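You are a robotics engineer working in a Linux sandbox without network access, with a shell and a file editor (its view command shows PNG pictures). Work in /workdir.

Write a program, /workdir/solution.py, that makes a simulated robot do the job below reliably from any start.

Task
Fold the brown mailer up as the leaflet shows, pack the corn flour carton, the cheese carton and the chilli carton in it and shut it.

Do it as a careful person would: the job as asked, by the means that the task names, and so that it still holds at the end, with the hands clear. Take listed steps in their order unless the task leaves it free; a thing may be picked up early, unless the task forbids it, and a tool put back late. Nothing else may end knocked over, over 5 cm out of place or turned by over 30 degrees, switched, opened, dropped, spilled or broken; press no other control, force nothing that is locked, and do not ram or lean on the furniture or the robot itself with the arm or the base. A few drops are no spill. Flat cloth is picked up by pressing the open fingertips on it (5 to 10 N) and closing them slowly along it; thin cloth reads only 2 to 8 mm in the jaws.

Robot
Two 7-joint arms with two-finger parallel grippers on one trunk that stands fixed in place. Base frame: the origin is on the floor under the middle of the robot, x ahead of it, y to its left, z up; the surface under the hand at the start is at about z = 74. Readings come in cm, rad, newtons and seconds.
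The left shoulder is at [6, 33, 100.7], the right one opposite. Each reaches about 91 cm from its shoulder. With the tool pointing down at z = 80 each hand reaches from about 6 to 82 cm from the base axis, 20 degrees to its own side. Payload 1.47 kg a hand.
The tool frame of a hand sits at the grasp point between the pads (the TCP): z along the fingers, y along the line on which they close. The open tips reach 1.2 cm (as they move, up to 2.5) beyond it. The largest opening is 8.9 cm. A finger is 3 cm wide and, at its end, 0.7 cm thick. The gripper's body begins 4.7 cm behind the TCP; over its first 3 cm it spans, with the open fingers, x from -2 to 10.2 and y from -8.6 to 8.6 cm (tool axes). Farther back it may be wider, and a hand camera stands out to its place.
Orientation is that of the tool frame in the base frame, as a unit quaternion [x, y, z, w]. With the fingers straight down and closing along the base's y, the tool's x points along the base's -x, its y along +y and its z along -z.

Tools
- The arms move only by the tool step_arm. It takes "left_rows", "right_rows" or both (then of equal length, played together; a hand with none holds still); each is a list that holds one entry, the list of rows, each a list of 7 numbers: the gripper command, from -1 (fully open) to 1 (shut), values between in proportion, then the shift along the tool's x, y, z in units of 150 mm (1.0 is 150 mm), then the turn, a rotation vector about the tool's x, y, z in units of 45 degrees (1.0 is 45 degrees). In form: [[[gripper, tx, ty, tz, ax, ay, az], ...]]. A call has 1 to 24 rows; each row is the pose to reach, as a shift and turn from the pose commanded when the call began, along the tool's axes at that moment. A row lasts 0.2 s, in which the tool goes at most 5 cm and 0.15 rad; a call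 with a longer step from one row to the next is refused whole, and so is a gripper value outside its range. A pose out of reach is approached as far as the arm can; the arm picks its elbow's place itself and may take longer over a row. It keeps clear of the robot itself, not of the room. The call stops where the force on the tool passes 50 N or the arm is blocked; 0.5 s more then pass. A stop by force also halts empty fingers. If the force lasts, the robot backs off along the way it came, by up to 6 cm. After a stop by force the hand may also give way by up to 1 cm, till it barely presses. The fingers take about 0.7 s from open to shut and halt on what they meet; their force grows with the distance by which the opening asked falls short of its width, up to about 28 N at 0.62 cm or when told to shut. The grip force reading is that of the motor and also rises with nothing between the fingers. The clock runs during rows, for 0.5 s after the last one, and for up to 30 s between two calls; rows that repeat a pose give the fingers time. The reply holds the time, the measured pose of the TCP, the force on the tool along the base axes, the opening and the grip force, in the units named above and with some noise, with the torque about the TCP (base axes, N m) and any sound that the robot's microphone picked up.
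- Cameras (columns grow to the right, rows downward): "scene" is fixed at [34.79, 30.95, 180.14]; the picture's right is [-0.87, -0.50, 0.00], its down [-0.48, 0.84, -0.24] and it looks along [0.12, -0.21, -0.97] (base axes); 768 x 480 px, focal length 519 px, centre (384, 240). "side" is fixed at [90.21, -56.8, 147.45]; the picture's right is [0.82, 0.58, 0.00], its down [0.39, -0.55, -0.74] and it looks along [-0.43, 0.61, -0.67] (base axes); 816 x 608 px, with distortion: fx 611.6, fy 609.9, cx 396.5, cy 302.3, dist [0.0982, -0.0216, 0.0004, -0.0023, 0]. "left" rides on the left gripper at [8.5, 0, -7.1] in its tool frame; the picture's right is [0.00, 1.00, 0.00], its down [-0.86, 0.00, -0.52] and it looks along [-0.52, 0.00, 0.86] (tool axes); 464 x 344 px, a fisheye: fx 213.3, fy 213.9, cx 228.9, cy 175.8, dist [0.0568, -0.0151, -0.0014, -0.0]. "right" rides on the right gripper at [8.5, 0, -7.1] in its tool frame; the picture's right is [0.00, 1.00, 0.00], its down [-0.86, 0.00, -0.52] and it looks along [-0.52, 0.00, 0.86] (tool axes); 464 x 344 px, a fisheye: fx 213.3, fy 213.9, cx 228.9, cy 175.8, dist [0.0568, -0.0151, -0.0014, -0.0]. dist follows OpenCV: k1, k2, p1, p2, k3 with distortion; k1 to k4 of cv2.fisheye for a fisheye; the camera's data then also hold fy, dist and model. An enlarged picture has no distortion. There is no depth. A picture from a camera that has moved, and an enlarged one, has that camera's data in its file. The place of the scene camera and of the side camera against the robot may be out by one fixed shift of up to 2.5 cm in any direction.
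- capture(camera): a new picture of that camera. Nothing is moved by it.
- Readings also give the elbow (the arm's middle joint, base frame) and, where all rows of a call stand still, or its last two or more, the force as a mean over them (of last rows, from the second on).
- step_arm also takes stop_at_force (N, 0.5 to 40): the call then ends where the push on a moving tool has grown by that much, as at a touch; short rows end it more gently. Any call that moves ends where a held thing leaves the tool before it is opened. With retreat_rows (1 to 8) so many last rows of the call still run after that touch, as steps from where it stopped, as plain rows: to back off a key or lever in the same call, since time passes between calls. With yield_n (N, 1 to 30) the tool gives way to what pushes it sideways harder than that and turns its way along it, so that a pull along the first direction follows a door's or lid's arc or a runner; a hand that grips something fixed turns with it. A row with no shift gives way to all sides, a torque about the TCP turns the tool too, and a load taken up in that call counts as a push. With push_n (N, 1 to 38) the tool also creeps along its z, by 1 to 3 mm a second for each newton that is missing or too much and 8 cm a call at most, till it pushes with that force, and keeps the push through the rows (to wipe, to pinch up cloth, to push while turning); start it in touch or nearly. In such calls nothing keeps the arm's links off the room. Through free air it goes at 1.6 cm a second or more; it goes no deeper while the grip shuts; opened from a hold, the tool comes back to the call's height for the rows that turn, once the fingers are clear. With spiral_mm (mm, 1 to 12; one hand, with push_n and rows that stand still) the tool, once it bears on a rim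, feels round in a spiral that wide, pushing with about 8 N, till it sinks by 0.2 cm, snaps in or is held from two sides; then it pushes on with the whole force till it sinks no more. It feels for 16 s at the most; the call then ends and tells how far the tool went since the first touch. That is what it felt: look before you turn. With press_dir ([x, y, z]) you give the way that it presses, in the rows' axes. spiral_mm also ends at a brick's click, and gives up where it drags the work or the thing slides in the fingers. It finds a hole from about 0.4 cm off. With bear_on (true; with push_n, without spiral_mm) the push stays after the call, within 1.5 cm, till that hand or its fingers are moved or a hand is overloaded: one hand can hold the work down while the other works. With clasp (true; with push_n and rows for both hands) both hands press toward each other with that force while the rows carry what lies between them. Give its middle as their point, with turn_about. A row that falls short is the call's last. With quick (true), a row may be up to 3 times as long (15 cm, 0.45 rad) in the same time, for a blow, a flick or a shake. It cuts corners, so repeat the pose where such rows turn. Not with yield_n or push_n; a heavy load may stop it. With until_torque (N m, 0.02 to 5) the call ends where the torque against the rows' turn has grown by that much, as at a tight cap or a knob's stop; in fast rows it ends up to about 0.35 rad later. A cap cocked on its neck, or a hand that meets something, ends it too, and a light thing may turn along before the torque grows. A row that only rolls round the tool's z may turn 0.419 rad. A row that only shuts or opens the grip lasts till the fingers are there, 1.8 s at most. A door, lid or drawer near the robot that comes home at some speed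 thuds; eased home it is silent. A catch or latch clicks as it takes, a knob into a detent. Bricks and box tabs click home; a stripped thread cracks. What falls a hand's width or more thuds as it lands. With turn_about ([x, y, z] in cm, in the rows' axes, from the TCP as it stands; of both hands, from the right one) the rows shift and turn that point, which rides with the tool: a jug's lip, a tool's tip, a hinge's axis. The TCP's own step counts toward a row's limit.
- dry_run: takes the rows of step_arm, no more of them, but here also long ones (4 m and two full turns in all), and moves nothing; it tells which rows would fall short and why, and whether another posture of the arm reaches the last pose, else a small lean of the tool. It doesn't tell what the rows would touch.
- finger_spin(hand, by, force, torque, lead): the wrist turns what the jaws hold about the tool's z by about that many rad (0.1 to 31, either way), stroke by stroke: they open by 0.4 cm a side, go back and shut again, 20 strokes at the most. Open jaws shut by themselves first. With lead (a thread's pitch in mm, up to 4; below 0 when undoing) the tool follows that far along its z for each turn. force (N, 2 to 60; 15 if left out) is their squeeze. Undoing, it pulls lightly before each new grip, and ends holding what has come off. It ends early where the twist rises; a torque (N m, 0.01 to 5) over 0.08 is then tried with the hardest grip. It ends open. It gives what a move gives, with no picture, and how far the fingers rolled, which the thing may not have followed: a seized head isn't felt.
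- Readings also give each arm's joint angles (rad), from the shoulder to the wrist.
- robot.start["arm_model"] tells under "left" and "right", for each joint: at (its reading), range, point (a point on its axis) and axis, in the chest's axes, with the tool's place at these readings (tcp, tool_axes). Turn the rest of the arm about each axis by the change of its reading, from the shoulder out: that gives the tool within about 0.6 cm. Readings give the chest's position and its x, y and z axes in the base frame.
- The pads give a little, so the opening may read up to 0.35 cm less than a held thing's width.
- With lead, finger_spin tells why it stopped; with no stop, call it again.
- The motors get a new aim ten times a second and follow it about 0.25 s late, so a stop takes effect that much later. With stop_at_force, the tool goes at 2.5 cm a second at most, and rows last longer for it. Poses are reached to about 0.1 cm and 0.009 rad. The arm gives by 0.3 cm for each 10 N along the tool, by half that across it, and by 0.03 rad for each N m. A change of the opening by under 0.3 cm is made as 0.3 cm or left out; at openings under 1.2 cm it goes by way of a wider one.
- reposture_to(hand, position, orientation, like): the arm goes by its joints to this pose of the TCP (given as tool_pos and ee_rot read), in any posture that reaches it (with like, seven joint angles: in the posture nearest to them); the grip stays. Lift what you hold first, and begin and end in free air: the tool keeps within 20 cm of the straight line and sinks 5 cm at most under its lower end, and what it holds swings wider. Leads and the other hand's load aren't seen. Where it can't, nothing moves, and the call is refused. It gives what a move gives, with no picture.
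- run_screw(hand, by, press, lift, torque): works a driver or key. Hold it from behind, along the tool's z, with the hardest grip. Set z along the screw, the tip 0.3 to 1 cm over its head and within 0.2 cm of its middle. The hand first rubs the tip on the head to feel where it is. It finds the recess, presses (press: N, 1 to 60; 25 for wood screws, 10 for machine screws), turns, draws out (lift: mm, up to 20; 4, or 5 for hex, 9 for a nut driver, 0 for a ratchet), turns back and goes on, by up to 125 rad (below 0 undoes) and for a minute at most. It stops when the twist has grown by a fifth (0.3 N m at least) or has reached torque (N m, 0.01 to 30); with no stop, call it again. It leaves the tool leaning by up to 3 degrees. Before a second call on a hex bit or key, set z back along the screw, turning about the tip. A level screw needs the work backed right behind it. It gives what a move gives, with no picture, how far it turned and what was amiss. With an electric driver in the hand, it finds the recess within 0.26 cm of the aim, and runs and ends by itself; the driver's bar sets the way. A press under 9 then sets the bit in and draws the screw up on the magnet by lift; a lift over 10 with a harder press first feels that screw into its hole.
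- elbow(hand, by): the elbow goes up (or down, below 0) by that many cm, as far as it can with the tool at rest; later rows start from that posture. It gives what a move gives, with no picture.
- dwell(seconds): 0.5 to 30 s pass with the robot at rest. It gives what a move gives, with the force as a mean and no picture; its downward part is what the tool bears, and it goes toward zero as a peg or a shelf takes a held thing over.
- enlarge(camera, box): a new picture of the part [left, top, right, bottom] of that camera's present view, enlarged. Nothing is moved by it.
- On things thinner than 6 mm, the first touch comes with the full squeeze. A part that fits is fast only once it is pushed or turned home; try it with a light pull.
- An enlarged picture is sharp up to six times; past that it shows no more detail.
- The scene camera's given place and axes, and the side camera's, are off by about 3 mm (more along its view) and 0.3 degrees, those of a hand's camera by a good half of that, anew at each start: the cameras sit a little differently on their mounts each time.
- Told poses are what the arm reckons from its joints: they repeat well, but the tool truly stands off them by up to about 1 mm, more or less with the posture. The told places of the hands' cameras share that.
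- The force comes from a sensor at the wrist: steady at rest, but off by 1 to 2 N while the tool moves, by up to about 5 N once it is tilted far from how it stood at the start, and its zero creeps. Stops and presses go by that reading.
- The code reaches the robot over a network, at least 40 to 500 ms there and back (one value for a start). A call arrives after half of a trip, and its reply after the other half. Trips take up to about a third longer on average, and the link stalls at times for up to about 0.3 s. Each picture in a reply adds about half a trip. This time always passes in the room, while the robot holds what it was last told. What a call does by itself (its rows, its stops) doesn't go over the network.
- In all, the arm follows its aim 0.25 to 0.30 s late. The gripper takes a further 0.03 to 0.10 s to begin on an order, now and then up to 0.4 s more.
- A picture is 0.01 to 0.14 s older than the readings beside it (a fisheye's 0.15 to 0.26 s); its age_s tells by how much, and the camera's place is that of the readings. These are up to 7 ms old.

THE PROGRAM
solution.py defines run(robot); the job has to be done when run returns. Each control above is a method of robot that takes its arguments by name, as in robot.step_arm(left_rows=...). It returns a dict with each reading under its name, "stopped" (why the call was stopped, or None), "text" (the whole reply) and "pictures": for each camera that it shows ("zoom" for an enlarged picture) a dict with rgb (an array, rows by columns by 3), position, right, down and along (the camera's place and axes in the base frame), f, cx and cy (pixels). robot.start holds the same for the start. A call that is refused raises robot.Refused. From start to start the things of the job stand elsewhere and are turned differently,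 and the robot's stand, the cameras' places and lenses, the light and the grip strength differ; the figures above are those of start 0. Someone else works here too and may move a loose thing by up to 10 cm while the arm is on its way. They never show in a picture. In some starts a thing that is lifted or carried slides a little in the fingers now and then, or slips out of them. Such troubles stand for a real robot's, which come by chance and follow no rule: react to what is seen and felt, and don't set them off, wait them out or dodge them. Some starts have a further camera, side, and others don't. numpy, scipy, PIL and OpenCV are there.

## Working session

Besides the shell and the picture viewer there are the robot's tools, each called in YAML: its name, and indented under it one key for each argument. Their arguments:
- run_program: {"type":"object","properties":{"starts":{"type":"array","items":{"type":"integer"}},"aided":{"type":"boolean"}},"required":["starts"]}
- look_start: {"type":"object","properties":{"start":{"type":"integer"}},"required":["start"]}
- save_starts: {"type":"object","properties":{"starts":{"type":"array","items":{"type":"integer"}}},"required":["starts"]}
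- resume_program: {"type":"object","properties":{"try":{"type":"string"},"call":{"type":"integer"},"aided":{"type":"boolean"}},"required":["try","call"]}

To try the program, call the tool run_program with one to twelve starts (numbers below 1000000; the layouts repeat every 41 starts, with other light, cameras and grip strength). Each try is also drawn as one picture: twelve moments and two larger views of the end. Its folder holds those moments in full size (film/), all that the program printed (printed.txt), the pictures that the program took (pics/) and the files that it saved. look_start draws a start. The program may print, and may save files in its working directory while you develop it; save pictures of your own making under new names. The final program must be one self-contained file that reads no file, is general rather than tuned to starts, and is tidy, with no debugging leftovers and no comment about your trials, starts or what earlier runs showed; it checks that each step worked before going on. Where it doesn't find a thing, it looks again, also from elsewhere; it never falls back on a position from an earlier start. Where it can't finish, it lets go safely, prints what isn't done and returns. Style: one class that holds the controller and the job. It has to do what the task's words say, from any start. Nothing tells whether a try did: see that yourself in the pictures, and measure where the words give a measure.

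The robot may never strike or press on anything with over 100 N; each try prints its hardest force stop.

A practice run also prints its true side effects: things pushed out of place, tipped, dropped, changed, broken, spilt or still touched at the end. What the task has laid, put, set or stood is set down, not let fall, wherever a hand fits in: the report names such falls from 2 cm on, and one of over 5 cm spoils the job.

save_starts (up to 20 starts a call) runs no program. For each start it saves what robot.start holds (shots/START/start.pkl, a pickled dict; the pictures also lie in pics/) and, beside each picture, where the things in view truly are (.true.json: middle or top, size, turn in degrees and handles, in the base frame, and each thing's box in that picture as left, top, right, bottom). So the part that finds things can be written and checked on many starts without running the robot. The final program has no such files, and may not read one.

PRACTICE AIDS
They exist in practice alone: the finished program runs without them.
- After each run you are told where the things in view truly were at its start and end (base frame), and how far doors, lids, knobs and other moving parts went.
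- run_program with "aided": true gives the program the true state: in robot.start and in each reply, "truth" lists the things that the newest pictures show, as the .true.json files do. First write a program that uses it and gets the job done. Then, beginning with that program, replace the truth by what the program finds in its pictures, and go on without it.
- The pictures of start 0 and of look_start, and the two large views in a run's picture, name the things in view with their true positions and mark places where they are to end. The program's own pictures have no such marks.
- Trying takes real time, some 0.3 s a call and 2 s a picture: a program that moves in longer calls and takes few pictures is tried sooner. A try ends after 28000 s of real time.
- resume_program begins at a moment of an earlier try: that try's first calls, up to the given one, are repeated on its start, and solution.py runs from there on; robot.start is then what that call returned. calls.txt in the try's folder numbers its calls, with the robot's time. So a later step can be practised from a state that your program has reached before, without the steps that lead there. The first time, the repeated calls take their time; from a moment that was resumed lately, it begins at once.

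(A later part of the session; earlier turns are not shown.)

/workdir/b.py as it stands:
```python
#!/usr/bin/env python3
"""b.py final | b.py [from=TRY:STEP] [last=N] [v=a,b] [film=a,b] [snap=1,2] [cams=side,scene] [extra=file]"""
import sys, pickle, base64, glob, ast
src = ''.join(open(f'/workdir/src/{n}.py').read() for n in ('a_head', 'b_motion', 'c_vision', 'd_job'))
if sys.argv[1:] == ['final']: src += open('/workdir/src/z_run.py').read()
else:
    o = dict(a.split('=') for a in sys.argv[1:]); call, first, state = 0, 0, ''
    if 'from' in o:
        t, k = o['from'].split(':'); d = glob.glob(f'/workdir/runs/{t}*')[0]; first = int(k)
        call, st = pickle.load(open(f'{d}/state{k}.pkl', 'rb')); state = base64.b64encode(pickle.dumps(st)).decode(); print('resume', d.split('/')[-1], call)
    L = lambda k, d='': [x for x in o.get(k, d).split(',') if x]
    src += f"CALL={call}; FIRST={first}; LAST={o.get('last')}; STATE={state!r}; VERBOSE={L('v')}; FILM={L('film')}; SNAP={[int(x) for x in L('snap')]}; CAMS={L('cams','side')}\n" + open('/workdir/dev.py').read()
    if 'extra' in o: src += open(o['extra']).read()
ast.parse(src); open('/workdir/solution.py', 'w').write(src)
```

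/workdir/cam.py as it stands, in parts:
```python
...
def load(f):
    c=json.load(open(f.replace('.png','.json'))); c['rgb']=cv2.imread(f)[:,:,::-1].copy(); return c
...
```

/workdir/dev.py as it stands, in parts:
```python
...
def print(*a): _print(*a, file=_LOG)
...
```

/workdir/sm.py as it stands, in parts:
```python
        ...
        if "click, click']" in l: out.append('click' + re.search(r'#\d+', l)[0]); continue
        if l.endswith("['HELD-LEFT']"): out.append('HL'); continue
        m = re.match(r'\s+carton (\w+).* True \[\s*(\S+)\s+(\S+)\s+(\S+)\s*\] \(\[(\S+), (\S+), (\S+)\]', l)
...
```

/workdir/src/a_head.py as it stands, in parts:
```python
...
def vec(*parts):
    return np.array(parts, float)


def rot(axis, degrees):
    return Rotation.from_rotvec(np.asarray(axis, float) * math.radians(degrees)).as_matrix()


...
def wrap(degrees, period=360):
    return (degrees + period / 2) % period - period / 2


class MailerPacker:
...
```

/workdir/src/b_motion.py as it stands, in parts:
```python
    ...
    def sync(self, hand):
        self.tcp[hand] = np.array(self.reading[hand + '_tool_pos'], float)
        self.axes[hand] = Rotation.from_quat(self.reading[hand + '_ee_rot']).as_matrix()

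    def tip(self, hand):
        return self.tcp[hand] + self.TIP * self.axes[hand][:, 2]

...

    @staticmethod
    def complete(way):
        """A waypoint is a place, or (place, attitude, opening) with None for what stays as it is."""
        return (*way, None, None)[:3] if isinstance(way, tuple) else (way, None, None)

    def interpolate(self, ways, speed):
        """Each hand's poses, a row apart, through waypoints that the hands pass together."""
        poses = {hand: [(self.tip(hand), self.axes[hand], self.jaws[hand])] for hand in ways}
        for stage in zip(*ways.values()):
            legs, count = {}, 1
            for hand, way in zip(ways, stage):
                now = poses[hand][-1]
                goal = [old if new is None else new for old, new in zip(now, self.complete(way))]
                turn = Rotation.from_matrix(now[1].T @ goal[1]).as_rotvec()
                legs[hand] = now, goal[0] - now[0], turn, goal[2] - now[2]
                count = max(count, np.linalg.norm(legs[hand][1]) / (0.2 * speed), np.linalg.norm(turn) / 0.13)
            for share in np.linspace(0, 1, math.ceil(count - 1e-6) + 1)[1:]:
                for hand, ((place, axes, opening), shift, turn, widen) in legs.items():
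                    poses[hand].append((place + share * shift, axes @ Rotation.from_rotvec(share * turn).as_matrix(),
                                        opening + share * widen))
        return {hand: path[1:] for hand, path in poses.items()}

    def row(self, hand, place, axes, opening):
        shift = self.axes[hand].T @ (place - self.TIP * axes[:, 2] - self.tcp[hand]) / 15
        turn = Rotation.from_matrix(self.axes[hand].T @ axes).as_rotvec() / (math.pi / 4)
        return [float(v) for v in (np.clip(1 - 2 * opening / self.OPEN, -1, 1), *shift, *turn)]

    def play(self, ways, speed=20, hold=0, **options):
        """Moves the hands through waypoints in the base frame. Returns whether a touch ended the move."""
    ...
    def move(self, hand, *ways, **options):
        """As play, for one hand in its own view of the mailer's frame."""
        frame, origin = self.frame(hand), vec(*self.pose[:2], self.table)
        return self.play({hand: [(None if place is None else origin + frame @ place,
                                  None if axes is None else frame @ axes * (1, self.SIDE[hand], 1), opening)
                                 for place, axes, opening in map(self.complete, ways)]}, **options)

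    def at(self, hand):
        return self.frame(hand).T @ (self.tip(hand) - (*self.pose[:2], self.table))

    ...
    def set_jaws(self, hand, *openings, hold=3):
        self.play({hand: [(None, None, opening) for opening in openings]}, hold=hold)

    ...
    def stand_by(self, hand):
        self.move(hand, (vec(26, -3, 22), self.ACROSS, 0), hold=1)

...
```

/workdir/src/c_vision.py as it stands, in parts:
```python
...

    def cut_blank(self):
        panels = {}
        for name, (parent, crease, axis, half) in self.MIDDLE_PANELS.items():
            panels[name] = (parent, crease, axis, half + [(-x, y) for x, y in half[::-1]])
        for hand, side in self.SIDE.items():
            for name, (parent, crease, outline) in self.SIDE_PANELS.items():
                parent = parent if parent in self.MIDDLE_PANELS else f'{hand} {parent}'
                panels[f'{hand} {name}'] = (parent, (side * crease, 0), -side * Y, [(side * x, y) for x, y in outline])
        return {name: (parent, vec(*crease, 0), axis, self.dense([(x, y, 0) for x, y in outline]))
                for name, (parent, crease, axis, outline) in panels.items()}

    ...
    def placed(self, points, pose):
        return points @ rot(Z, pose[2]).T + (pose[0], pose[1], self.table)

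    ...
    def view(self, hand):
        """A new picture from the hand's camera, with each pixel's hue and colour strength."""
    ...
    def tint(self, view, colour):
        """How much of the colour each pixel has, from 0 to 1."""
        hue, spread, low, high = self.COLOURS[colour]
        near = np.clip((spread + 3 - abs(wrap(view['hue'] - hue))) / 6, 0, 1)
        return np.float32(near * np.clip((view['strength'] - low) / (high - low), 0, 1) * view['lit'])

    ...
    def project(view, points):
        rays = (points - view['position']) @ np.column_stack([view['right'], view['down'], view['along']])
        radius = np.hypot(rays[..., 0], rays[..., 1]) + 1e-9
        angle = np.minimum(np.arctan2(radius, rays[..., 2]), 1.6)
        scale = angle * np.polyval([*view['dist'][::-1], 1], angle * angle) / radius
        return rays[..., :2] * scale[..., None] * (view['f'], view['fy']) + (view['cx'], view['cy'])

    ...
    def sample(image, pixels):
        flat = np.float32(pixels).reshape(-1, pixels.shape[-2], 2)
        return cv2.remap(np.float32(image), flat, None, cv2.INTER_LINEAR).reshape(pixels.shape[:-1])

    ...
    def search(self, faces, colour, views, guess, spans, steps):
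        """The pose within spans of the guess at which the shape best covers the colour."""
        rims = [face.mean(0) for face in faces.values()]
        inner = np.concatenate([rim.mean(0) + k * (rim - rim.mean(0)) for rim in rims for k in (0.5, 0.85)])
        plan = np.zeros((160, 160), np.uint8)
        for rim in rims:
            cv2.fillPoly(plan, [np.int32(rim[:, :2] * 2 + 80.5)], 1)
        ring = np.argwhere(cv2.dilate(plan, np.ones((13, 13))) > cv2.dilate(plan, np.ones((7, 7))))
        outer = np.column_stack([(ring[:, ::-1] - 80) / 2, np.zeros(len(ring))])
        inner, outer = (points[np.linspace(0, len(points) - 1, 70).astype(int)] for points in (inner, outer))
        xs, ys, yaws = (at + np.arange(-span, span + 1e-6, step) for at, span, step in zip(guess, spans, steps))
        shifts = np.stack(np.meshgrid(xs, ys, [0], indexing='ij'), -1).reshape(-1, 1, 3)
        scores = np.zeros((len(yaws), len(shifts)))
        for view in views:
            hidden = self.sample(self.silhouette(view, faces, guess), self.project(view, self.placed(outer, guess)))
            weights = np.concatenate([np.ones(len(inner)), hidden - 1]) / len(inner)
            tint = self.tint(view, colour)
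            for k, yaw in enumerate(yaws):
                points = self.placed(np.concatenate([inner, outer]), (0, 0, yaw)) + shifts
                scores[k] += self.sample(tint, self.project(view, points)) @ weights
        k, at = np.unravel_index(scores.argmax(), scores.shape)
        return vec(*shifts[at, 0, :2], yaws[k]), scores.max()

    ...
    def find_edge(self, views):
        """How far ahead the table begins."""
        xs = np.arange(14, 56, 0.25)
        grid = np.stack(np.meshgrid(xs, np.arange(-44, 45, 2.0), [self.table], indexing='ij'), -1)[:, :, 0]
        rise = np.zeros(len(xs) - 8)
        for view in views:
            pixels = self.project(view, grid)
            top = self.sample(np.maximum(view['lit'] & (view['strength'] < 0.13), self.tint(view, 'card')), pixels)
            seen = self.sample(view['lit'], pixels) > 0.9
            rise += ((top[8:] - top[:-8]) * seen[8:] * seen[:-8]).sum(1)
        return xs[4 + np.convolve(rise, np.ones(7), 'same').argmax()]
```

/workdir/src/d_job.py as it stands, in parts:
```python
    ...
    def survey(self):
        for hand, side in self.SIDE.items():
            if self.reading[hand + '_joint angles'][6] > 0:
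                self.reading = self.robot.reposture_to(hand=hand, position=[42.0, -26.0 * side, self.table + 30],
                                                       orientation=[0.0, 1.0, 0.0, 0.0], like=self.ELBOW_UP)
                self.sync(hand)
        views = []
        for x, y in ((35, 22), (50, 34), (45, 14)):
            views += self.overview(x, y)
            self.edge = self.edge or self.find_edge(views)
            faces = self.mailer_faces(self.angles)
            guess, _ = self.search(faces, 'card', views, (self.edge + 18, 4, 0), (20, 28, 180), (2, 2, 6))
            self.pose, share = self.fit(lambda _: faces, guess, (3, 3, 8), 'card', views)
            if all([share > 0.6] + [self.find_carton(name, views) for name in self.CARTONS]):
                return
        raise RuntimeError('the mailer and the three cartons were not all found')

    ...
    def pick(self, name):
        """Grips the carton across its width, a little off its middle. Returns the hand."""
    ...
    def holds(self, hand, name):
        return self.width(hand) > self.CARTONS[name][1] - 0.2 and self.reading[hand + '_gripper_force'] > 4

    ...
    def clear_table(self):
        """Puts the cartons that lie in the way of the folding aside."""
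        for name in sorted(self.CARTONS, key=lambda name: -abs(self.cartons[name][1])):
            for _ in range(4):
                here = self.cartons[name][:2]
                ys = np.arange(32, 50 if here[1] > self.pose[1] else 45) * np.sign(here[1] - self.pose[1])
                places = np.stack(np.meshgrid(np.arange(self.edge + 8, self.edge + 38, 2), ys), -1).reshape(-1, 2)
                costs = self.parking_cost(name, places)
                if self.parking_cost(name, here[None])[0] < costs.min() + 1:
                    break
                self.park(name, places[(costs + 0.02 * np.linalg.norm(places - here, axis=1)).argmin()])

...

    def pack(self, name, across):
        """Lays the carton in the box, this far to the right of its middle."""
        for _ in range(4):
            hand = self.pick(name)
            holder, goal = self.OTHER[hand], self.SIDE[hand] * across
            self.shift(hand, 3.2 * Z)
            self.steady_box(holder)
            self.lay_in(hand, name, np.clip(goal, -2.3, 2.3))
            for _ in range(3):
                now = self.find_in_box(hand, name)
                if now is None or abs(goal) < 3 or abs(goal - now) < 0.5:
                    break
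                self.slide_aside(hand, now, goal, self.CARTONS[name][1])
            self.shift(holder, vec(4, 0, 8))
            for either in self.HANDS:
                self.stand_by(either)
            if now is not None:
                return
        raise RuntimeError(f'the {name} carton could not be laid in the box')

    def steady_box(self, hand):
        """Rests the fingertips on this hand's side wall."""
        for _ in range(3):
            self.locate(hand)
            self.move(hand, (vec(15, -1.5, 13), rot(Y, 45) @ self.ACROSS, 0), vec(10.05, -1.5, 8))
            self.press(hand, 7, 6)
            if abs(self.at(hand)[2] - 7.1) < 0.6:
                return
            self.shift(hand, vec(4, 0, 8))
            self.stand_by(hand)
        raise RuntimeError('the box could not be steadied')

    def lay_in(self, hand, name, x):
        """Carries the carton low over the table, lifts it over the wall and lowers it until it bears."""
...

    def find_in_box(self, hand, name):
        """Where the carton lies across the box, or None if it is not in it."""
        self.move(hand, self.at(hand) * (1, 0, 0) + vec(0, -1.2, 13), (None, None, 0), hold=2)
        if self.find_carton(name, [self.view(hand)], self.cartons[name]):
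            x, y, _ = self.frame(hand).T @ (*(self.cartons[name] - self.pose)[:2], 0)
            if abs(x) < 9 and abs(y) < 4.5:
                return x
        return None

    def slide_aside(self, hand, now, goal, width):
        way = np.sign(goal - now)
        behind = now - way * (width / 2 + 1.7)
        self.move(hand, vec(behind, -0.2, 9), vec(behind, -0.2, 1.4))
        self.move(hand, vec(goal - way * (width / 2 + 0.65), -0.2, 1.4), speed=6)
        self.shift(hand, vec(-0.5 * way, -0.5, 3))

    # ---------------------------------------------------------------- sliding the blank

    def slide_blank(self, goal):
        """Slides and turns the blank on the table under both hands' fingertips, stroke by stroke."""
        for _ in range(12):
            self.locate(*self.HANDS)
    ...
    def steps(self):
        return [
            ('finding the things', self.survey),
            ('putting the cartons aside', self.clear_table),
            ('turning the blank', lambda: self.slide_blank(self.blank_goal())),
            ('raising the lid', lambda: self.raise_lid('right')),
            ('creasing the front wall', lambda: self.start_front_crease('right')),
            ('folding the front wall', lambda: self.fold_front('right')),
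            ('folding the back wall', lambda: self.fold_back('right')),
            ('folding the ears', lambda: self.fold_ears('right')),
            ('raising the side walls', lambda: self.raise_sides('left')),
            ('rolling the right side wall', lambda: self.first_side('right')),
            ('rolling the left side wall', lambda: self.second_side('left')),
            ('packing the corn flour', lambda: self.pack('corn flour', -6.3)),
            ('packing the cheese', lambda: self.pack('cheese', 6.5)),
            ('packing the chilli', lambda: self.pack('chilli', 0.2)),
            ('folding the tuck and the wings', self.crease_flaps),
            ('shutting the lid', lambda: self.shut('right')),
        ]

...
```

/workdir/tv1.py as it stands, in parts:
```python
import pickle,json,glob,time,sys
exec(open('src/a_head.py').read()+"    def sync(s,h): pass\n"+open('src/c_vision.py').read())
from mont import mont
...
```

```bash
cd /workdir && ls runs/051_start2/pics | tail -20; ls runs/051_start14/pics | tail -30; cat dev.py; tail -45 runs/051_start14/full.txt | cut -c1-150; tail -22 runs/051_start14/log.txt | cut -c1-200
```

```text
209_right.json
209_right.png
229_right.json
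229_right.png
233_right.json
233_right.png
236_left.json
236_left.png
250_left.json
250_left.png
255_left.json
255_left.png
262_right.json
262_right.png
271_left.json
271_left.png
277_left.json
277_left.png
279_side.json
279_side.png
305_left.json
305_left.png
306_right.json
306_right.png
308_left.json
308_left.png
309_right.json
309_right.png
312_right.json
312_right.png
314_left.json
314_left.png
315_right.json
315_right.png
317_left.json
317_left.png
318_right.json
318_right.png
320_right.json
320_right.png
322_left.json
322_left.png
323_right.json
323_right.png
325_left.json
325_left.png
326_right.json
326_right.png
327_side.json
327_side.png
import pickle, base64, sys, traceback, time
np.set_printoptions(precision=1, suppress=True, linewidth=200)
_LOG = open('log.txt', 'w', buffering=1)
_print = print
def print(*a): _print(*a, file=_LOG)
def _ab(n): return ''.join(w[0] for w in n.split()).upper()
class Spy:
    def __init__(s, robot, base): s.r = robot; s.n = base; s.T = {}; s.start = robot.start; s.Refused = robot.Refused; s.fresh = {}; s.t = 0
    def __getattr__(s, k):
        f = getattr(s.r, k)
        def call(**kw):
            r = f(**kw); s.n += 1; s.t = r.get('time_s', s.t)
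            if k == 'capture':
                for t in r.get('truth') or []:
                    n = t['name'].replace('brown mailer ', ''); s.T[n] = s.fresh[n] = t
            return r
        return call
class Dev(MailerPacker):
    STATE = ('pose', 'angles', 'loose', 'edge', 'cartons', 'grey', 'jaws', 'table', 'packed')
    def truth(s):
        f = s.robot.fresh; s.robot.fresh = {}; m = s.robot.T.get('brown mailer')
        if not m: return ''
        return f"M{m['centre'][0]},{m['centre'][1]},{m['yaw']:.0f}" + (f" tilt{m['tilt']}" if m['tilt'] else '') + ' ' + ' '.join(f"{_ab(n)}={t['now']:.0f}" for n, t in sorted(f.items()) if 'now' in t and abs(t['now']) > 2.4)
    def snap(s, tag):
        s.robot.fresh = {}
        for c in CAMS:
            if c in s.robot.start['pictures'] or c == 'scene': s.robot.capture(camera=c)
        print(f'  [{tag} #{s.robot.n}]', s.truth())
    def play(s, ways, *a, **o):
        fr = sys._getframe(1)
        while fr.f_code.co_name in ('move', 'shift', 'set_jaws', 'stand_by', 'press', 'wrapped'): fr = fr.f_back
        who = f'{fr.f_code.co_name}:{fr.f_lineno}'; step = s.robot.step_arm; notes = []
        def logged(**kw):
            r = step(**kw)
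            notes.extend(l[:90] for l in r['text'].split('\n') if not l.startswith(('left_', 'right_', 'chest', 'time_s', 'left joints', 'right joints', 'stopped', 'stops so far', 'hardest press')))
            if r['stopped'] and 'changed by' not in r['stopped']: notes.append('HELD-LEFT' if 'held thing' in r['stopped'] else r['stopped'][8:110])
            return r
        s.robot.step_arm = logged
        goal = {h: p[-1] for h, p in s.interpolate(ways, 20).items()}
        try: return super().play(ways, *a, **o)
        finally:
            del s.robot.step_arm
            for h, (p, R, w) in goal.items():
                Rm = Rotation.from_quat(s.reading[h + '_ee_rot']).as_matrix(); d = np.linalg.norm(p - s.TIP * R[:, 2] - s.reading[h + '_tool_pos']); an = math.degrees(Rotation.from_matrix(R.T @ Rm).magnitude())
                if 'push_n' not in o and 'stop_at_force' not in o and (d > (1.7 if fr.f_code.co_name in ('let_up', 'lock_side', 'start_front_crease') else .9) or an > 4): notes.append(f'SHORT {h} {d:.1f}cm {an:.0f}deg j{np.array(s.reading[h + "_joint angles"])}')
            if s.pose is not None:
                line = f"   #{s.robot.n} {who} " + ' '.join(f"{h[0]}:{s.at(h)} F{s.force(h)} w{s.width(h)}" for h in s.HANDS if h in ways or np.linalg.norm(s.force(h)) > 3)
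                _FULL.write(line + ' ' + str(notes or '') + '\n')
                if notes or fr.f_code.co_name in VERBOSE: print(line, notes or '')
            elif notes: print(who, notes)
            if fr.f_code.co_name in FILM: s.snap(who)
    def fit(s, *a, **k):
        r = super().fit(*a, **k); s.last = r; return r
    def locate(s, *hands, **k):
        s.robot.fresh = {}; before = dict(pose=s.pose.copy(), angles=dict(s.angles), loose=dict(s.loose), grey=s.grey)
        try: return super().locate(*hands, **k)
        finally:
            m = s.robot.T.get('brown mailer'); e = ''
            if m: e = f"err {s.pose[0] - m['centre'][0]:.1f},{s.pose[1] - m['centre'][1]:.1f},{wrap(s.pose[2] - m['yaw']):.0f}"
            pickle.dump(dict(before, truth=dict(s.robot.fresh), views=[{k: v[k] for k in v if k not in ('lit', 'hue', 'strength')} for v in s.views], hands=hands), open(f'loc{s.robot.n:04d}.pkl', 'wb'))
            print(f"  loc#{s.robot.n} {e or s.pose} sh{s.last[1]:.2f}", ' '.join(f'{_ab(n)}~{s.angles[n]:.0f}' for n in s.loose), '|', s.truth())
    def shows_instead(s, angles):
        found = []
        for view in s.views:
            feared, hoped = (s.silhouette(view, s.mailer_faces({**s.angles, **change}), s.pose) for change in (angles, {}))
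            found.extend(s.tint(view, 'card')[(cv2.erode(feared, np.ones((3, 3))) > cv2.dilate(hoped, np.ones((7, 7)))) & view['lit']])
        r = super().shows_instead(angles); print(f'     instead {_ab(list(angles)[0])} n={len(found)} m={np.mean(found or [0]):.2f}', r); return r
    def find_carton(s, name, *a, **k):
        ok = super().find_carton(name, *a, **k); t = s.robot.T.get(name + ' carton'); q = s.cartons.get(name)
        bad = t and q is not None and (np.hypot(q[0] - t['centre'][0], q[1] - t['centre'][1]) > .7 or abs(wrap(q[2] - t['yaw'], 180)) > 5)
        if not ok or bad or 'carton' in VERBOSE or sys._getframe(1).f_code.co_name == 'find_in_box': print('  carton', name, ok, q, t and (t['centre'], t['yaw']))
        return ok
def run(robot):
    global _FULL
    _FULL = open('full.txt', 'w', buffering=1)
    s = Dev(Spy(robot, CALL)); t0 = time.time()
    if STATE: s.__dict__.update(pickle.loads(base64.b64decode(STATE)))
    for k, (name, step) in list(enumerate(s.steps()))[FIRST:LAST]:
        pickle.dump((s.robot.n, {n: s.__dict__[n] for n in s.STATE if n in s.__dict__}), open(f'state{k}.pkl', 'wb'))
        print(f'{k} {name} #{s.robot.n} t={s.robot.t:.0f} real={time.time() - t0:.0f}')
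        try: step()
        except Exception as e:
            print('FAILED', repr(e)[:300], '' if isinstance(e, RuntimeError) else traceback.format_exc()); s.snap('fail'); s.let_go(); return
        if k == 0: print('  edge', s.edge, s.pose, s.cartons)
        if k in SNAP: s.snap('end')
    print(f'DONE #{s.robot.n} t={s.robot.t:.0f} real={time.time() - t0:.0f}')
   #213 slide_aside:594 l:[ 2.7 -0.7  4.5] F[0.5 0.1 0.4] w0.0 r:[10.  -1.5  7.1] F[ 0.4 -1.2  6.3] w0.0 
   #214 find_in_box:582 l:[ 2.7 -1.2 13. ] F[ 0.3 -0.2  0.5] w0.0 r:[10.  -1.5  7.1] F[ 0.4 -1.7  6.7] w0.0 
   #216 pack:546 r:[14.1 -1.4 14.7] F[-0.  -0.2 -0.2] w0.0 
   #217 pack:548 l:[26. -3. 22.] F[-0.2 -0.3  0.8] w0.0 
   #218 pack:548 r:[26. -3. 22.] F[-0.  -0.2 -0.1] w0.0 
   #219 pick:464 r:[36.3 -7.7 14.6] F[-0.1 -0.5 -0.1] w7.52 
   #221 pick:473 r:[36.3 -7.6  3.1] F[ 0.1 -0.3  0.4] w7.52 
   #222 pick:474 r:[36.3 -7.6  0.6] F[ 0.1 -0.3  0.1] w7.52 
   #223 pick:475 r:[36.3 -7.6  0.6] F[-0.  -0.2  0. ] w5.12 
   #224 pick:476 r:[36.3 -7.6  0.6] F[ 0.2 -0.1  0.3] w4.47 
   #225 pack:538 r:[36.2 -7.6  3.7] F[ 0.2 -0.3 -0.7] w4.47 
   #227 steady_box:557 l:[10.1 -1.5  8. ] F[-1.1  1.5  0.4] w0.0 
   #228 steady_box:558 l:[10.  -1.5  7. ] F[-0.   0.5  7.3] w0.0 
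   #229 lay_in:568 l:[10.  -1.5  7. ] F[-0.6  0.3  7.4] w0.0 r:[21.  -0.6  3.8] F[ 0.2 -0.3 -0.6] w4.47 
   #230 lay_in:570 l:[10.  -1.5  7. ] F[-0.3  0.5  7.4] w0.0 r:[ 2.3 -0.6  8.4] F[ 0.3  0.1 -0.6] w4.47 
   #231 lay_in:572 l:[10.  -1.5  7. ] F[-0.3  0.5  7.2] w0.0 r:[ 2.3 -0.6  2. ] F[ 0.4 -0.1 -0.7] w4.47 
   #232 lay_in:573 l:[10.  -1.5  7. ] F[-0.2  0.6  7.2] w0.0 r:[ 2.3 -0.6  0.8] F[ 1.5 -1.7  4. ] w4.47 
   #233 lay_in:578 l:[10.  -1.5  7. ] F[-0.2  0.5  7.3] w0.0 r:[ 2.3 -0.6  0.8] F[0.1 0.1 0. ] w5.27 
   #234 find_in_box:582 l:[10.  -1.5  7. ] F[-0.1  0.5  7.2] w0.0 r:[ 2.3 -1.2 13. ] F[-0.1 -0.2 -0.3] w0.0 
   #236 slide_aside:592 l:[10.  -1.5  7. ] F[-0.2  0.6  7.2] w0.0 r:[-1.5 -0.2  1.4] F[ 0.1 -0.  -0.1] w0.0 
   #237 slide_aside:593 l:[10.  -1.5  7. ] F[-0.1  0.7  7. ] w0.0 r:[ 3.6 -0.2  1.4] F[-1.  -0.   1.7] w0.0 
   #238 slide_aside:594 l:[10.  -1.5  7. ] F[-0.4  0.9  7.2] w0.0 r:[ 3.1 -0.7  4.3] F[ 0.4 -0.1  0. ] w0.0 
   #239 find_in_box:582 l:[10.  -1.5  7. ] F[-0.2  0.8  7.2] w0.0 r:[ 3.1 -1.2 13. ] F[ 0.2 -0.2  0.1] w0.0 
   #241 pack:546 l:[14.  -1.5 15. ] F[-0.9  1.9  0.1] w0.0 
   #242 pack:548 l:[26. -3. 22.] F[ 0.3 -0.2  0.7] w0.0 
   #243 pack:548 r:[26. -3. 22.] F[-0.  -0.2  0. ] w0.0 
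   #244 pick:464 r:[ 2.5  1.7 14.6] F[ 0.2 -0.1 -0.2] w7.48 
   #246 pick:466 r:[26. -3. 22.] F[ 0.1 -0.3  0.1] w0.0 
   #249 overview:386 l:[36.  12.2 26.6] F[ 0.1 -0.3  0.9] w0.0 r:[31.9  7.1 27. ] F[-0.1 -0.3  0.1] w0.0 
   #252 pick:464 r:[ 2.5  1.7 14.6] F[ 0.4 -0.4  0. ] w7.52 
   #254 pick:466 r:[26. -3. 22.] F[ 0.2 -0.   0. ] w0.0 
   #257 overview:386 l:[35.9 12.2 27. ] F[ 0.2 -0.2  0.8] w0.0 r:[31.9  7.1 27. ] F[ 0.2 -0.3  0. ] w0.0 
   #260 pick:464 r:[ 2.5  1.7 14.6] F[ 0.3 -0.1  0. ] w7.52 
   #262 pick:466 r:[26. -3. 22.] F[ 0.2  0.1 -0.3] w0.0 
   #265 overview:386 l:[35.9 12.2 27. ] F[ 0.3 -0.5  0.7] w0.0 r:[31.9  7.1 27. ] F[ 0.3 -0.4  0.1] w0.0 
   #268 pick:464 r:[ 2.5  1.7 14.6] F[ 0.2 -0.3 -0.1] w7.43 
   #270 pick:466 r:[26. -3. 22.] F[-0.  -0.2 -0.2] w0.0 
   #273 overview:386 l:[35.9 12.2 27. ] F[ 0.2 -0.5  0.8] w0.0 r:[31.9  7.1 27. ] F[ 0.1 -0.1  0. ] w0.0 
   #276 pick:464 r:[ 2.5  1.7 14.6] F[-0.  -0.4  0. ] w7.52 
   #278 pick:466 r:[26. -3. 22.] F[-0.2 -0.1  0. ] w0.0 
   #281 overview:386 l:[35.9 12.2 27. ] F[ 0.2 -0.4  0.7] w0.0 r:[31.9  7.1 27. ] F[ 0.5 -0.2 -0.2] w0.0 
   #285 let_go:1057 l:[35.9 12.2 27. ] F[ 0.2 -0.3  0.7] w1.99 
   #286 let_go:1058 l:[35.8 12.2 35. ] F[ 0.7 -0.2  0.6] w1.99 
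   #287 let_go:1057 r:[31.7  7.1 27. ] F[-0.1 -0.2 -0.2] w1.99 
   #288 let_go:1058 r:[31.7  7.1 35. ] F[ 0.3  0.1 -0.1] w1.99 
  carton corn flour True [55.1  4.   0.7] ([52.3, 4.2, 75.3], 3.0)
12 packing the cheese #218 t=515 real=830
  loc#226 err 0.0,-0.5,0 sh0.97 L~-3 | M52.5,-2.2,-86 LBE=90 LFE=90 LIW=86 LOW=90 LWT=94 RFE=90 RIW=86 ROW=90 RWT=93
  carton cheese True [55.1 -5.   4.3] ([52.8, -5.1, 75.2], 4.0)
  carton cheese False [55.1 -5.   4.3] ([53.1, -9.3, 75.2], 5.0)
  carton cheese False [55.1 -5.   4.3] ([53.1, -9.3, 75.2], 5.0)
  carton cheese False [55.1 -5.   4.3] ([53.1, -9.3, 75.2], 5.0)
  carton cheese False [55.1 -5.   4.3] ([53.1, -9.3, 75.2], 5.0)
  carton cheese False [55.1 -5.   4.3] ([53.1, -9.3, 75.2], 5.0)
  carton cheese False [55.1 -5.   4.3] ([53.1, -9.3, 75.2], 5.0)
  carton cheese False [55.1 -5.   4.3] ([53.1, -9.3, 75.2], 5.0)
  carton cheese False [55.1 -5.   4.3] ([53.1, -9.3, 75.2], 5.0)
  carton cheese False [55.1 -5.   4.3] ([53.1, -9.3, 75.2], 5.0)
  carton cheese False [55.1 -5.   4.3] ([53.1, -9.3, 75.2], 5.0)
  carton cheese False [55.1 -5.   4.3] ([53.1, -9.3, 75.2], 5.0)
  carton cheese False [55.1 -5.   4.3] ([53.1, -9.3, 75.2], 5.0)
  carton cheese False [55.1 -5.   4.3] ([53.1, -9.3, 75.2], 5.0)
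  carton cheese False [55.1 -5.   4.3] ([53.1, -9.3, 75.2], 5.0)
  carton cheese False [55.1 -5.   4.3] ([53.1, -9.3, 75.2], 5.0)
  carton cheese False [55.1 -5.   4.3] ([53.1, -9.3, 75.2], 5.0)
FAILED RuntimeError('the cheese carton could not be picked up') 
  [fail #284] M52.5,-2.1,-86 LBE=90 LWT=94 RBE=90 RFE=90 RIW=86 ROW=90 RWT=93
```

```bash
cd /workdir && ls runs/051_start14/pics/*.png | sed 's/.*\///' | tr '\n' ' '; echo; sed -n 225,245p runs/051_start14/calls.txt | cut -c1-150; cat mont.py
```

```text
000_left.png 000_right.png 000_scene.png 000_side.png 002_left.png 003_right.png 006_right.png 017_right.png 020_right.png 031_right.png 032_left.png 033_right.png 041_left.png 042_right.png 049_left.png 050_right.png 055_right.png 089_left.png 099_left.png 106_right.png 118_right.png 128_right.png 134_right.png 140_right.png 141_right.png 147_left.png 153_left.png 159_left.png 171_left.png 176_left.png 179_right.png 188_right.png 207_right.png 212_right.png 215_left.png 228_left.png 233_left.png 240_right.png 249_left.png 255_left.png 260_right.png 266_left.png 276_right.png 281_right.png 287_right.png 289_left.png 290_right.png 292_left.png 293_right.png 295_right.png 297_left.png 298_right.png 300_left.png 301_right.png 303_right.png 305_left.png 306_right.png 308_left.png 309_right.png 312_right.png 314_left.png 315_right.png 317_left.png 318_right.png 320_right.png 322_left.png 323_right.png 325_left.png 326_right.png 327_side.png 
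225 529.0 s step_arm
226 529.2 s capture
227 531.9 s step_arm
228 534.0 s step_arm
229 535.9 s step_arm
230 538.4 s step_arm
231 541.7 s step_arm
232 544.6 s step_arm
233 546.7 s step_arm
234 549.7 s step_arm
235 549.8 s capture
236 551.6 s step_arm
237 553.4 s step_arm
238 554.3 s step_arm
239 556.2 s step_arm
240 556.4 s capture
241 557.8 s step_arm
242 560.1 s step_arm
243 562.5 s step_arm
244 564.9 s step_arm
245 565.1 s capture
import sys, cv2, numpy as np
def mont(files, out, cols=3, scale=1.0, labels=None):
    ims=[cv2.imread(f) if isinstance(f,str) else f for f in files]
    ims=[cv2.resize(i,None,fx=scale,fy=scale,interpolation=cv2.INTER_AREA if scale<1 else cv2.INTER_CUBIC) for i in ims]
    h=max(i.shape[0] for i in ims); w=max(i.shape[1] for i in ims)
    rows=(len(ims)+cols-1)//cols
    M=np.zeros((rows*h,cols*w,3),np.uint8)
    for k,i in enumerate(ims):
        r,c=divmod(k,cols); M[r*h:r*h+i.shape[0],c*w:c*w+i.shape[1]]=i
        t=labels[k] if labels else (files[k].split('/')[-1] if isinstance(files[k],str) else str(k))
        cv2.putText(M,t,(c*w+3,r*h+14),0,0.45,(0,0,0),3); cv2.putText(M,t,(c*w+3,r*h+14),0,0.45,(0,255,255),1)
    cv2.imwrite(out,M)
if __name__=='__main__':
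    mont(sys.argv[4:],sys.argv[1],int(sys.argv[2]),float(sys.argv[3]))
```

```bash
cd /workdir && python3 mont.py /tmp/m.png 3 1 runs/051_start2/pics/271_left.png runs/051_start2/pics/277_left.png runs/051_start14/pics/249_left.png runs/051_start14/pics/255_left.png runs/051_start14/pics/276_right.png runs/051_start14/pics/281_right.png
```

```text
(no output)
```

View /tmp/m.png

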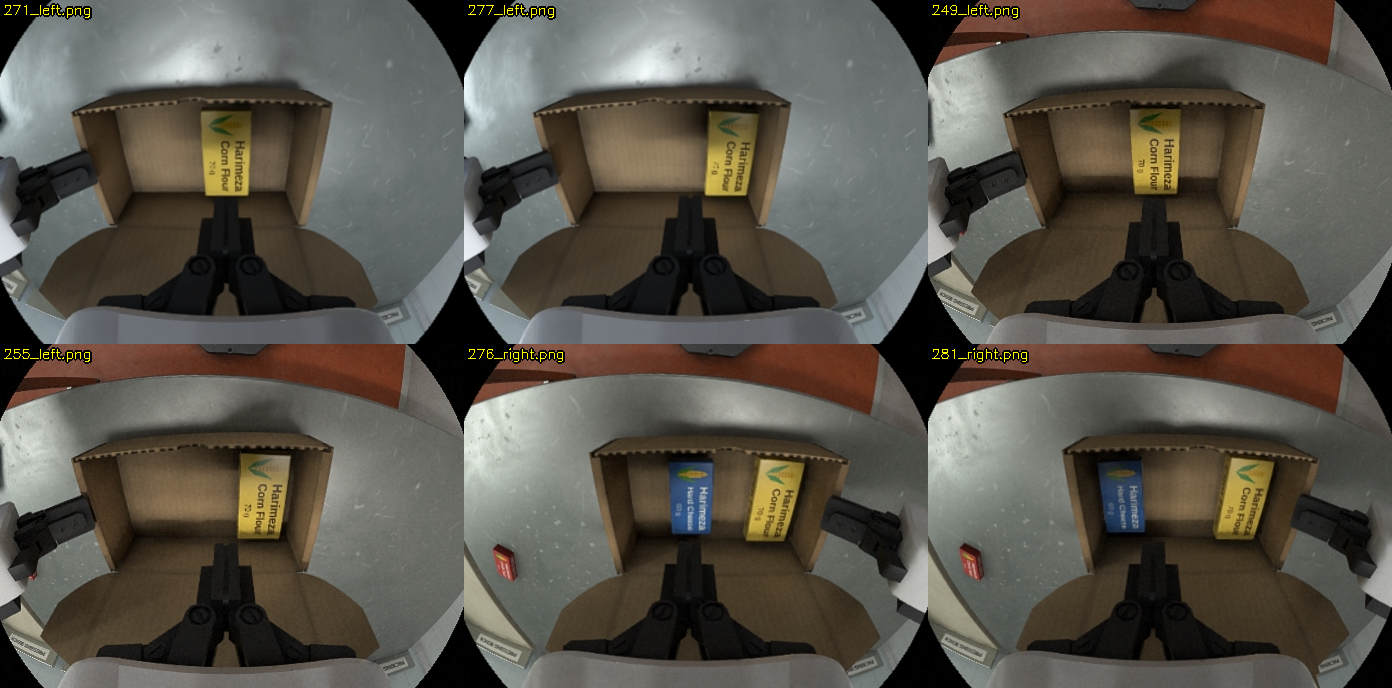

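```bash
cd /workdir && cat > tb.py <<'EOF'
import json, pickle, glob, sys, numpy as np, cv2
src = ''.join(open(f'/workdir/src/{n}.py').read() for n in ('a_head', 'b_motion', 'c_vision', 'd_job')); exec(src)
class R:
    start = {h + k: v for h in ('left', 'right') for k, v in (('_tool_pos', [0, 0, 0]), ('_ee_rot', [0, 1, 0, 0]), ('_width', 0))}
    def capture(s, camera): 
        j = json.load(open(s.f + '.json')); v = {k: (np.array(x) if isinstance(x, list) else x) for k, x in j.items()}; v['rgb'] = cv2.imread(s.f + '.png')[..., ::-1]; return {'pictures': {camera: v}}
for run, loc, pics in (('051_start2', 221, ['271_left', '277_left']), ('051_start14', 226, ['249_left', '255_left', '276_right', '281_right'])):
    L = pickle.load(open(f'runs/{run}/loc{loc:04d}.pkl', 'rb')); r = R(); s = MailerPacker(r); s.grey = L['grey']; m = L['truth']['brown mailer']; s.pose = vec(*m['centre'][:2], m['yaw'])
    for p in pics:
        r.f = f'runs/{run}/pics/{p}'; view = s.view(p.split('_')[1])
        for name, (length, width, height) in s.CARTONS.items():
            xs = np.arange(-10, 10.1, 0.25)
            floor = np.stack(np.meshgrid(xs, np.arange(-5.5, 6.1, 0.25), [height + 0.3], indexing='ij'), -1)[:, :, 0]
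            cover = s.sample(s.tint(view, name), s.project(view, s.placed(floor, s.pose))).sum(1)
            area = np.convolve(cover, np.ones(int(width * 2) * 2 + 1), 'same') / 16
            print(run, p, name, 'share %.2f' % (area.max() / length / width), 'x', xs[area.argmax()])
EOF
python3 tb.py
```

```text
051_start2 271_left corn flour share 1.01 x -2.25
051_start2 271_left cheese share 0.00 x -10.0
051_start2 271_left chilli share 0.00 x -10.0
051_start2 277_left corn flour share 1.01 x -7.0
051_start2 277_left cheese share 0.00 x -10.0
051_start2 277_left chilli share 0.00 x -10.0
051_start14 249_left corn flour share 1.00 x -2.0
051_start14 249_left cheese share 0.00 x -10.0
051_start14 249_left chilli share 0.00 x -10.0
051_start14 255_left corn flour share 0.87 x -6.25
051_start14 255_left cheese share 0.00 x -10.0
051_start14 255_left chilli share 0.00 x -10.0
051_start14 276_right corn flour share 1.03 x -6.0
051_start14 276_right cheese share 0.87 x 3.0
051_start14 276_right chilli share 0.00 x -1.25
051_start14 281_right corn flour share 1.03 x -5.75
051_start14 281_right cheese share 0.79 x 7.25
051_start14 281_right chilli share 0.00 x 3.0
```

```bash
cd /workdir && python3 - <<'EOF'
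import re
def sub(path, old, new):
    s = open(path).read(); assert s.count(old) == 1, (path, old[:50], s.count(old)); open(path, 'w').write(s.replace(old, new))
sub('src/b_motion.py', '''        """Each hand's poses, a row apart, through waypoints that the hands pass together."""''',
 '''        """Each hand's poses, a row apart, through waypoints that the hands pass together.

        Below the height of the box's walls, a hand sinks by at most a centimetre a row.
        """''')
sub('src/b_motion.py', '''            for share in np.linspace(0, 1, math.ceil(count - 1e-6) + 1)[1:]:
''', '''            share = 0
            while share < 1 - 1e-6:
                gentle = [(max(now[0][2] + share * shift[2] - self.table - 8, 0) + 1) / -shift[2]
                          for now, shift, _, _ in legs.values() if shift[2] < 0]
                share += min(1 - share, 1 / math.ceil(count - 1e-6), *gentle)
''')
s = open('src/d_job.py').read()
a = s.index('    def pack(self'); b = s.index('    def steady_box')
s = s[:a] + '''    def pack(self, name, across):
        """Lays the carton in the box, this far to the right of its middle."""
        for _ in range(4):
            hand = self.pick(name)
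            holder, goal = self.OTHER[hand], self.SIDE[hand] * across
            self.shift(hand, 3.2 * Z)
            self.steady_box(holder)
            self.lay_in(hand, name, np.clip(goal, -2.3, 2.3))
            now = self.find_in_box(hand, name)
            for _ in range(2):
                if now is not None and abs(goal) > 2.3 and (goal - now) * np.sign(goal) > 0.8:
                    self.slide_aside(hand, now, goal, self.CARTONS[name][1])
                    now = self.find_in_box(hand, name)
            self.shift(holder, vec(4, 0, 8))
            for either in self.HANDS:
                self.stand_by(either)
            if now is not None:
                return
        raise RuntimeError(f'the {name} carton could not be laid in the box')

''' + s[b:]
a = s.index('    def find_in_box'); b = s.index('    # ---------------------------------------------------------------- sliding the blank')
s = s[:a] + '''    def find_in_box(self, hand, name):
        """Where the carton lies across the box, or None if it is not in it."""
        length, width, height = self.CARTONS[name]
        self.move(hand, self.at(hand) * (1, 0, 0) + vec(0, -1.2, 13), (None, None, 0), hold=2)
        view = self.view(hand)
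        xs = np.arange(-10, 10.1, 0.25)
        floor = self.grid(xs * self.SIDE[hand], np.arange(-5.5, 6.1, 0.25), height + 0.3)
        cover = self.sample(self.tint(view, name), self.project(view, self.placed(floor, self.pose))).sum(1)
        area = np.convolve(cover, np.ones(int(4 * width) + 1), 'same') / 16
        return xs[area.argmax()] if area.max() > 0.3 * length * width else None

    def slide_aside(self, hand, now, goal, width):
        """Pushes the carton toward a side wall with the back of a finger."""
        way = np.sign(goal)
        behind = np.clip(now - way * (width / 2 + 2), -6, 6)
        self.move(hand, vec(behind, -0.2, 9), vec(behind, -0.2, 3))
        if not self.move(hand, vec(behind, -0.2, 1.3), stop_at_force=5):
            self.move(hand, vec(goal - way * (width / 2 + 1), -0.2, 1.3), speed=6)
        self.shift(hand, vec(-0.5 * way, -0.5, 3))

''' + s[b:]
s = s.replace("self.pack('corn flour', -6.3)", "self.pack('corn flour', -6.1)").replace("self.pack('cheese', 6.5)", "self.pack('cheese', 6.3)")
s = s.replace('''                self.sync(hand)
                self.set_jaws(hand, min(self.OPEN, self.width(hand) + 2))
''', '''                self.sync(hand)
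                if any(self.holds(hand, name) for name in self.CARTONS):
                    self.play({hand: [vec(*self.tip(hand)[:2], self.table + 0.5)]}, stop_at_force=4)
                self.set_jaws(hand, min(self.OPEN, self.width(hand) + 1))
''')
open('src/d_job.py', 'w').write(s)
sub('src/c_vision.py', '''        grid = np.stack(np.meshgrid(xs, np.arange(-44, 45, 2.0), [self.table], indexing='ij'), -1)[:, :, 0]
''', '''        grid = self.grid(xs, np.arange(-44, 45, 2.0), self.table)
''')
sub('src/c_vision.py', '''        shifts = np.stack(np.meshgrid(xs, ys, [0], indexing='ij'), -1).reshape(-1, 1, 3)
''', '''        shifts = self.grid(xs, ys, 0).reshape(-1, 1, 3)
''')
sub('src/c_vision.py', '''    def cut_blank(self):''', '''    @staticmethod
    def grid(xs, ys, z):
        return np.stack(np.meshgrid(xs, ys, [z], indexing='ij'), -1)[:, :, 0]

    def cut_blank(self):''')
sub('src/d_job.py', '''places = np.stack(np.meshgrid(np.arange(self.edge + 8, self.edge + 38, 2), ys), -1).reshape(-1, 2)''',
 '''places = self.grid(np.arange(self.edge + 8, self.edge + 38, 2), ys, 0).reshape(-1, 3)[:, :2]''')
sub('dev.py', '''    def find_carton(s, name''', '''    def find_in_box(s, hand, name):
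        x = super().find_in_box(hand, name); t = s.robot.T.get(name + ' carton'); m = s.robot.T['brown mailer'] if t else None
        q = t and rot(Z, -m['yaw']) @ (np.array(t['centre']) - m['centre'])
        print(f"  inbox {name[:4]} {x if x is None else x * s.SIDE[hand]}", f"true({q[0]:.1f},{q[1]:.1f},z{t['centre'][2]},{wrap(t['yaw'] - m['yaw'] - 90, 180):.0f})" if t else '')
        return x
    def find_carton(s, name''')
sub('sm.py', '''        if l.endswith("['HELD-LEFT']")''', '''        if l.startswith('  inbox'): out.append(l.strip()[6:]); continue
        if l.endswith("['HELD-LEFT']")''')
EOF
./b.py snap=15 cams=scene,side
```

```text
(no output)
```

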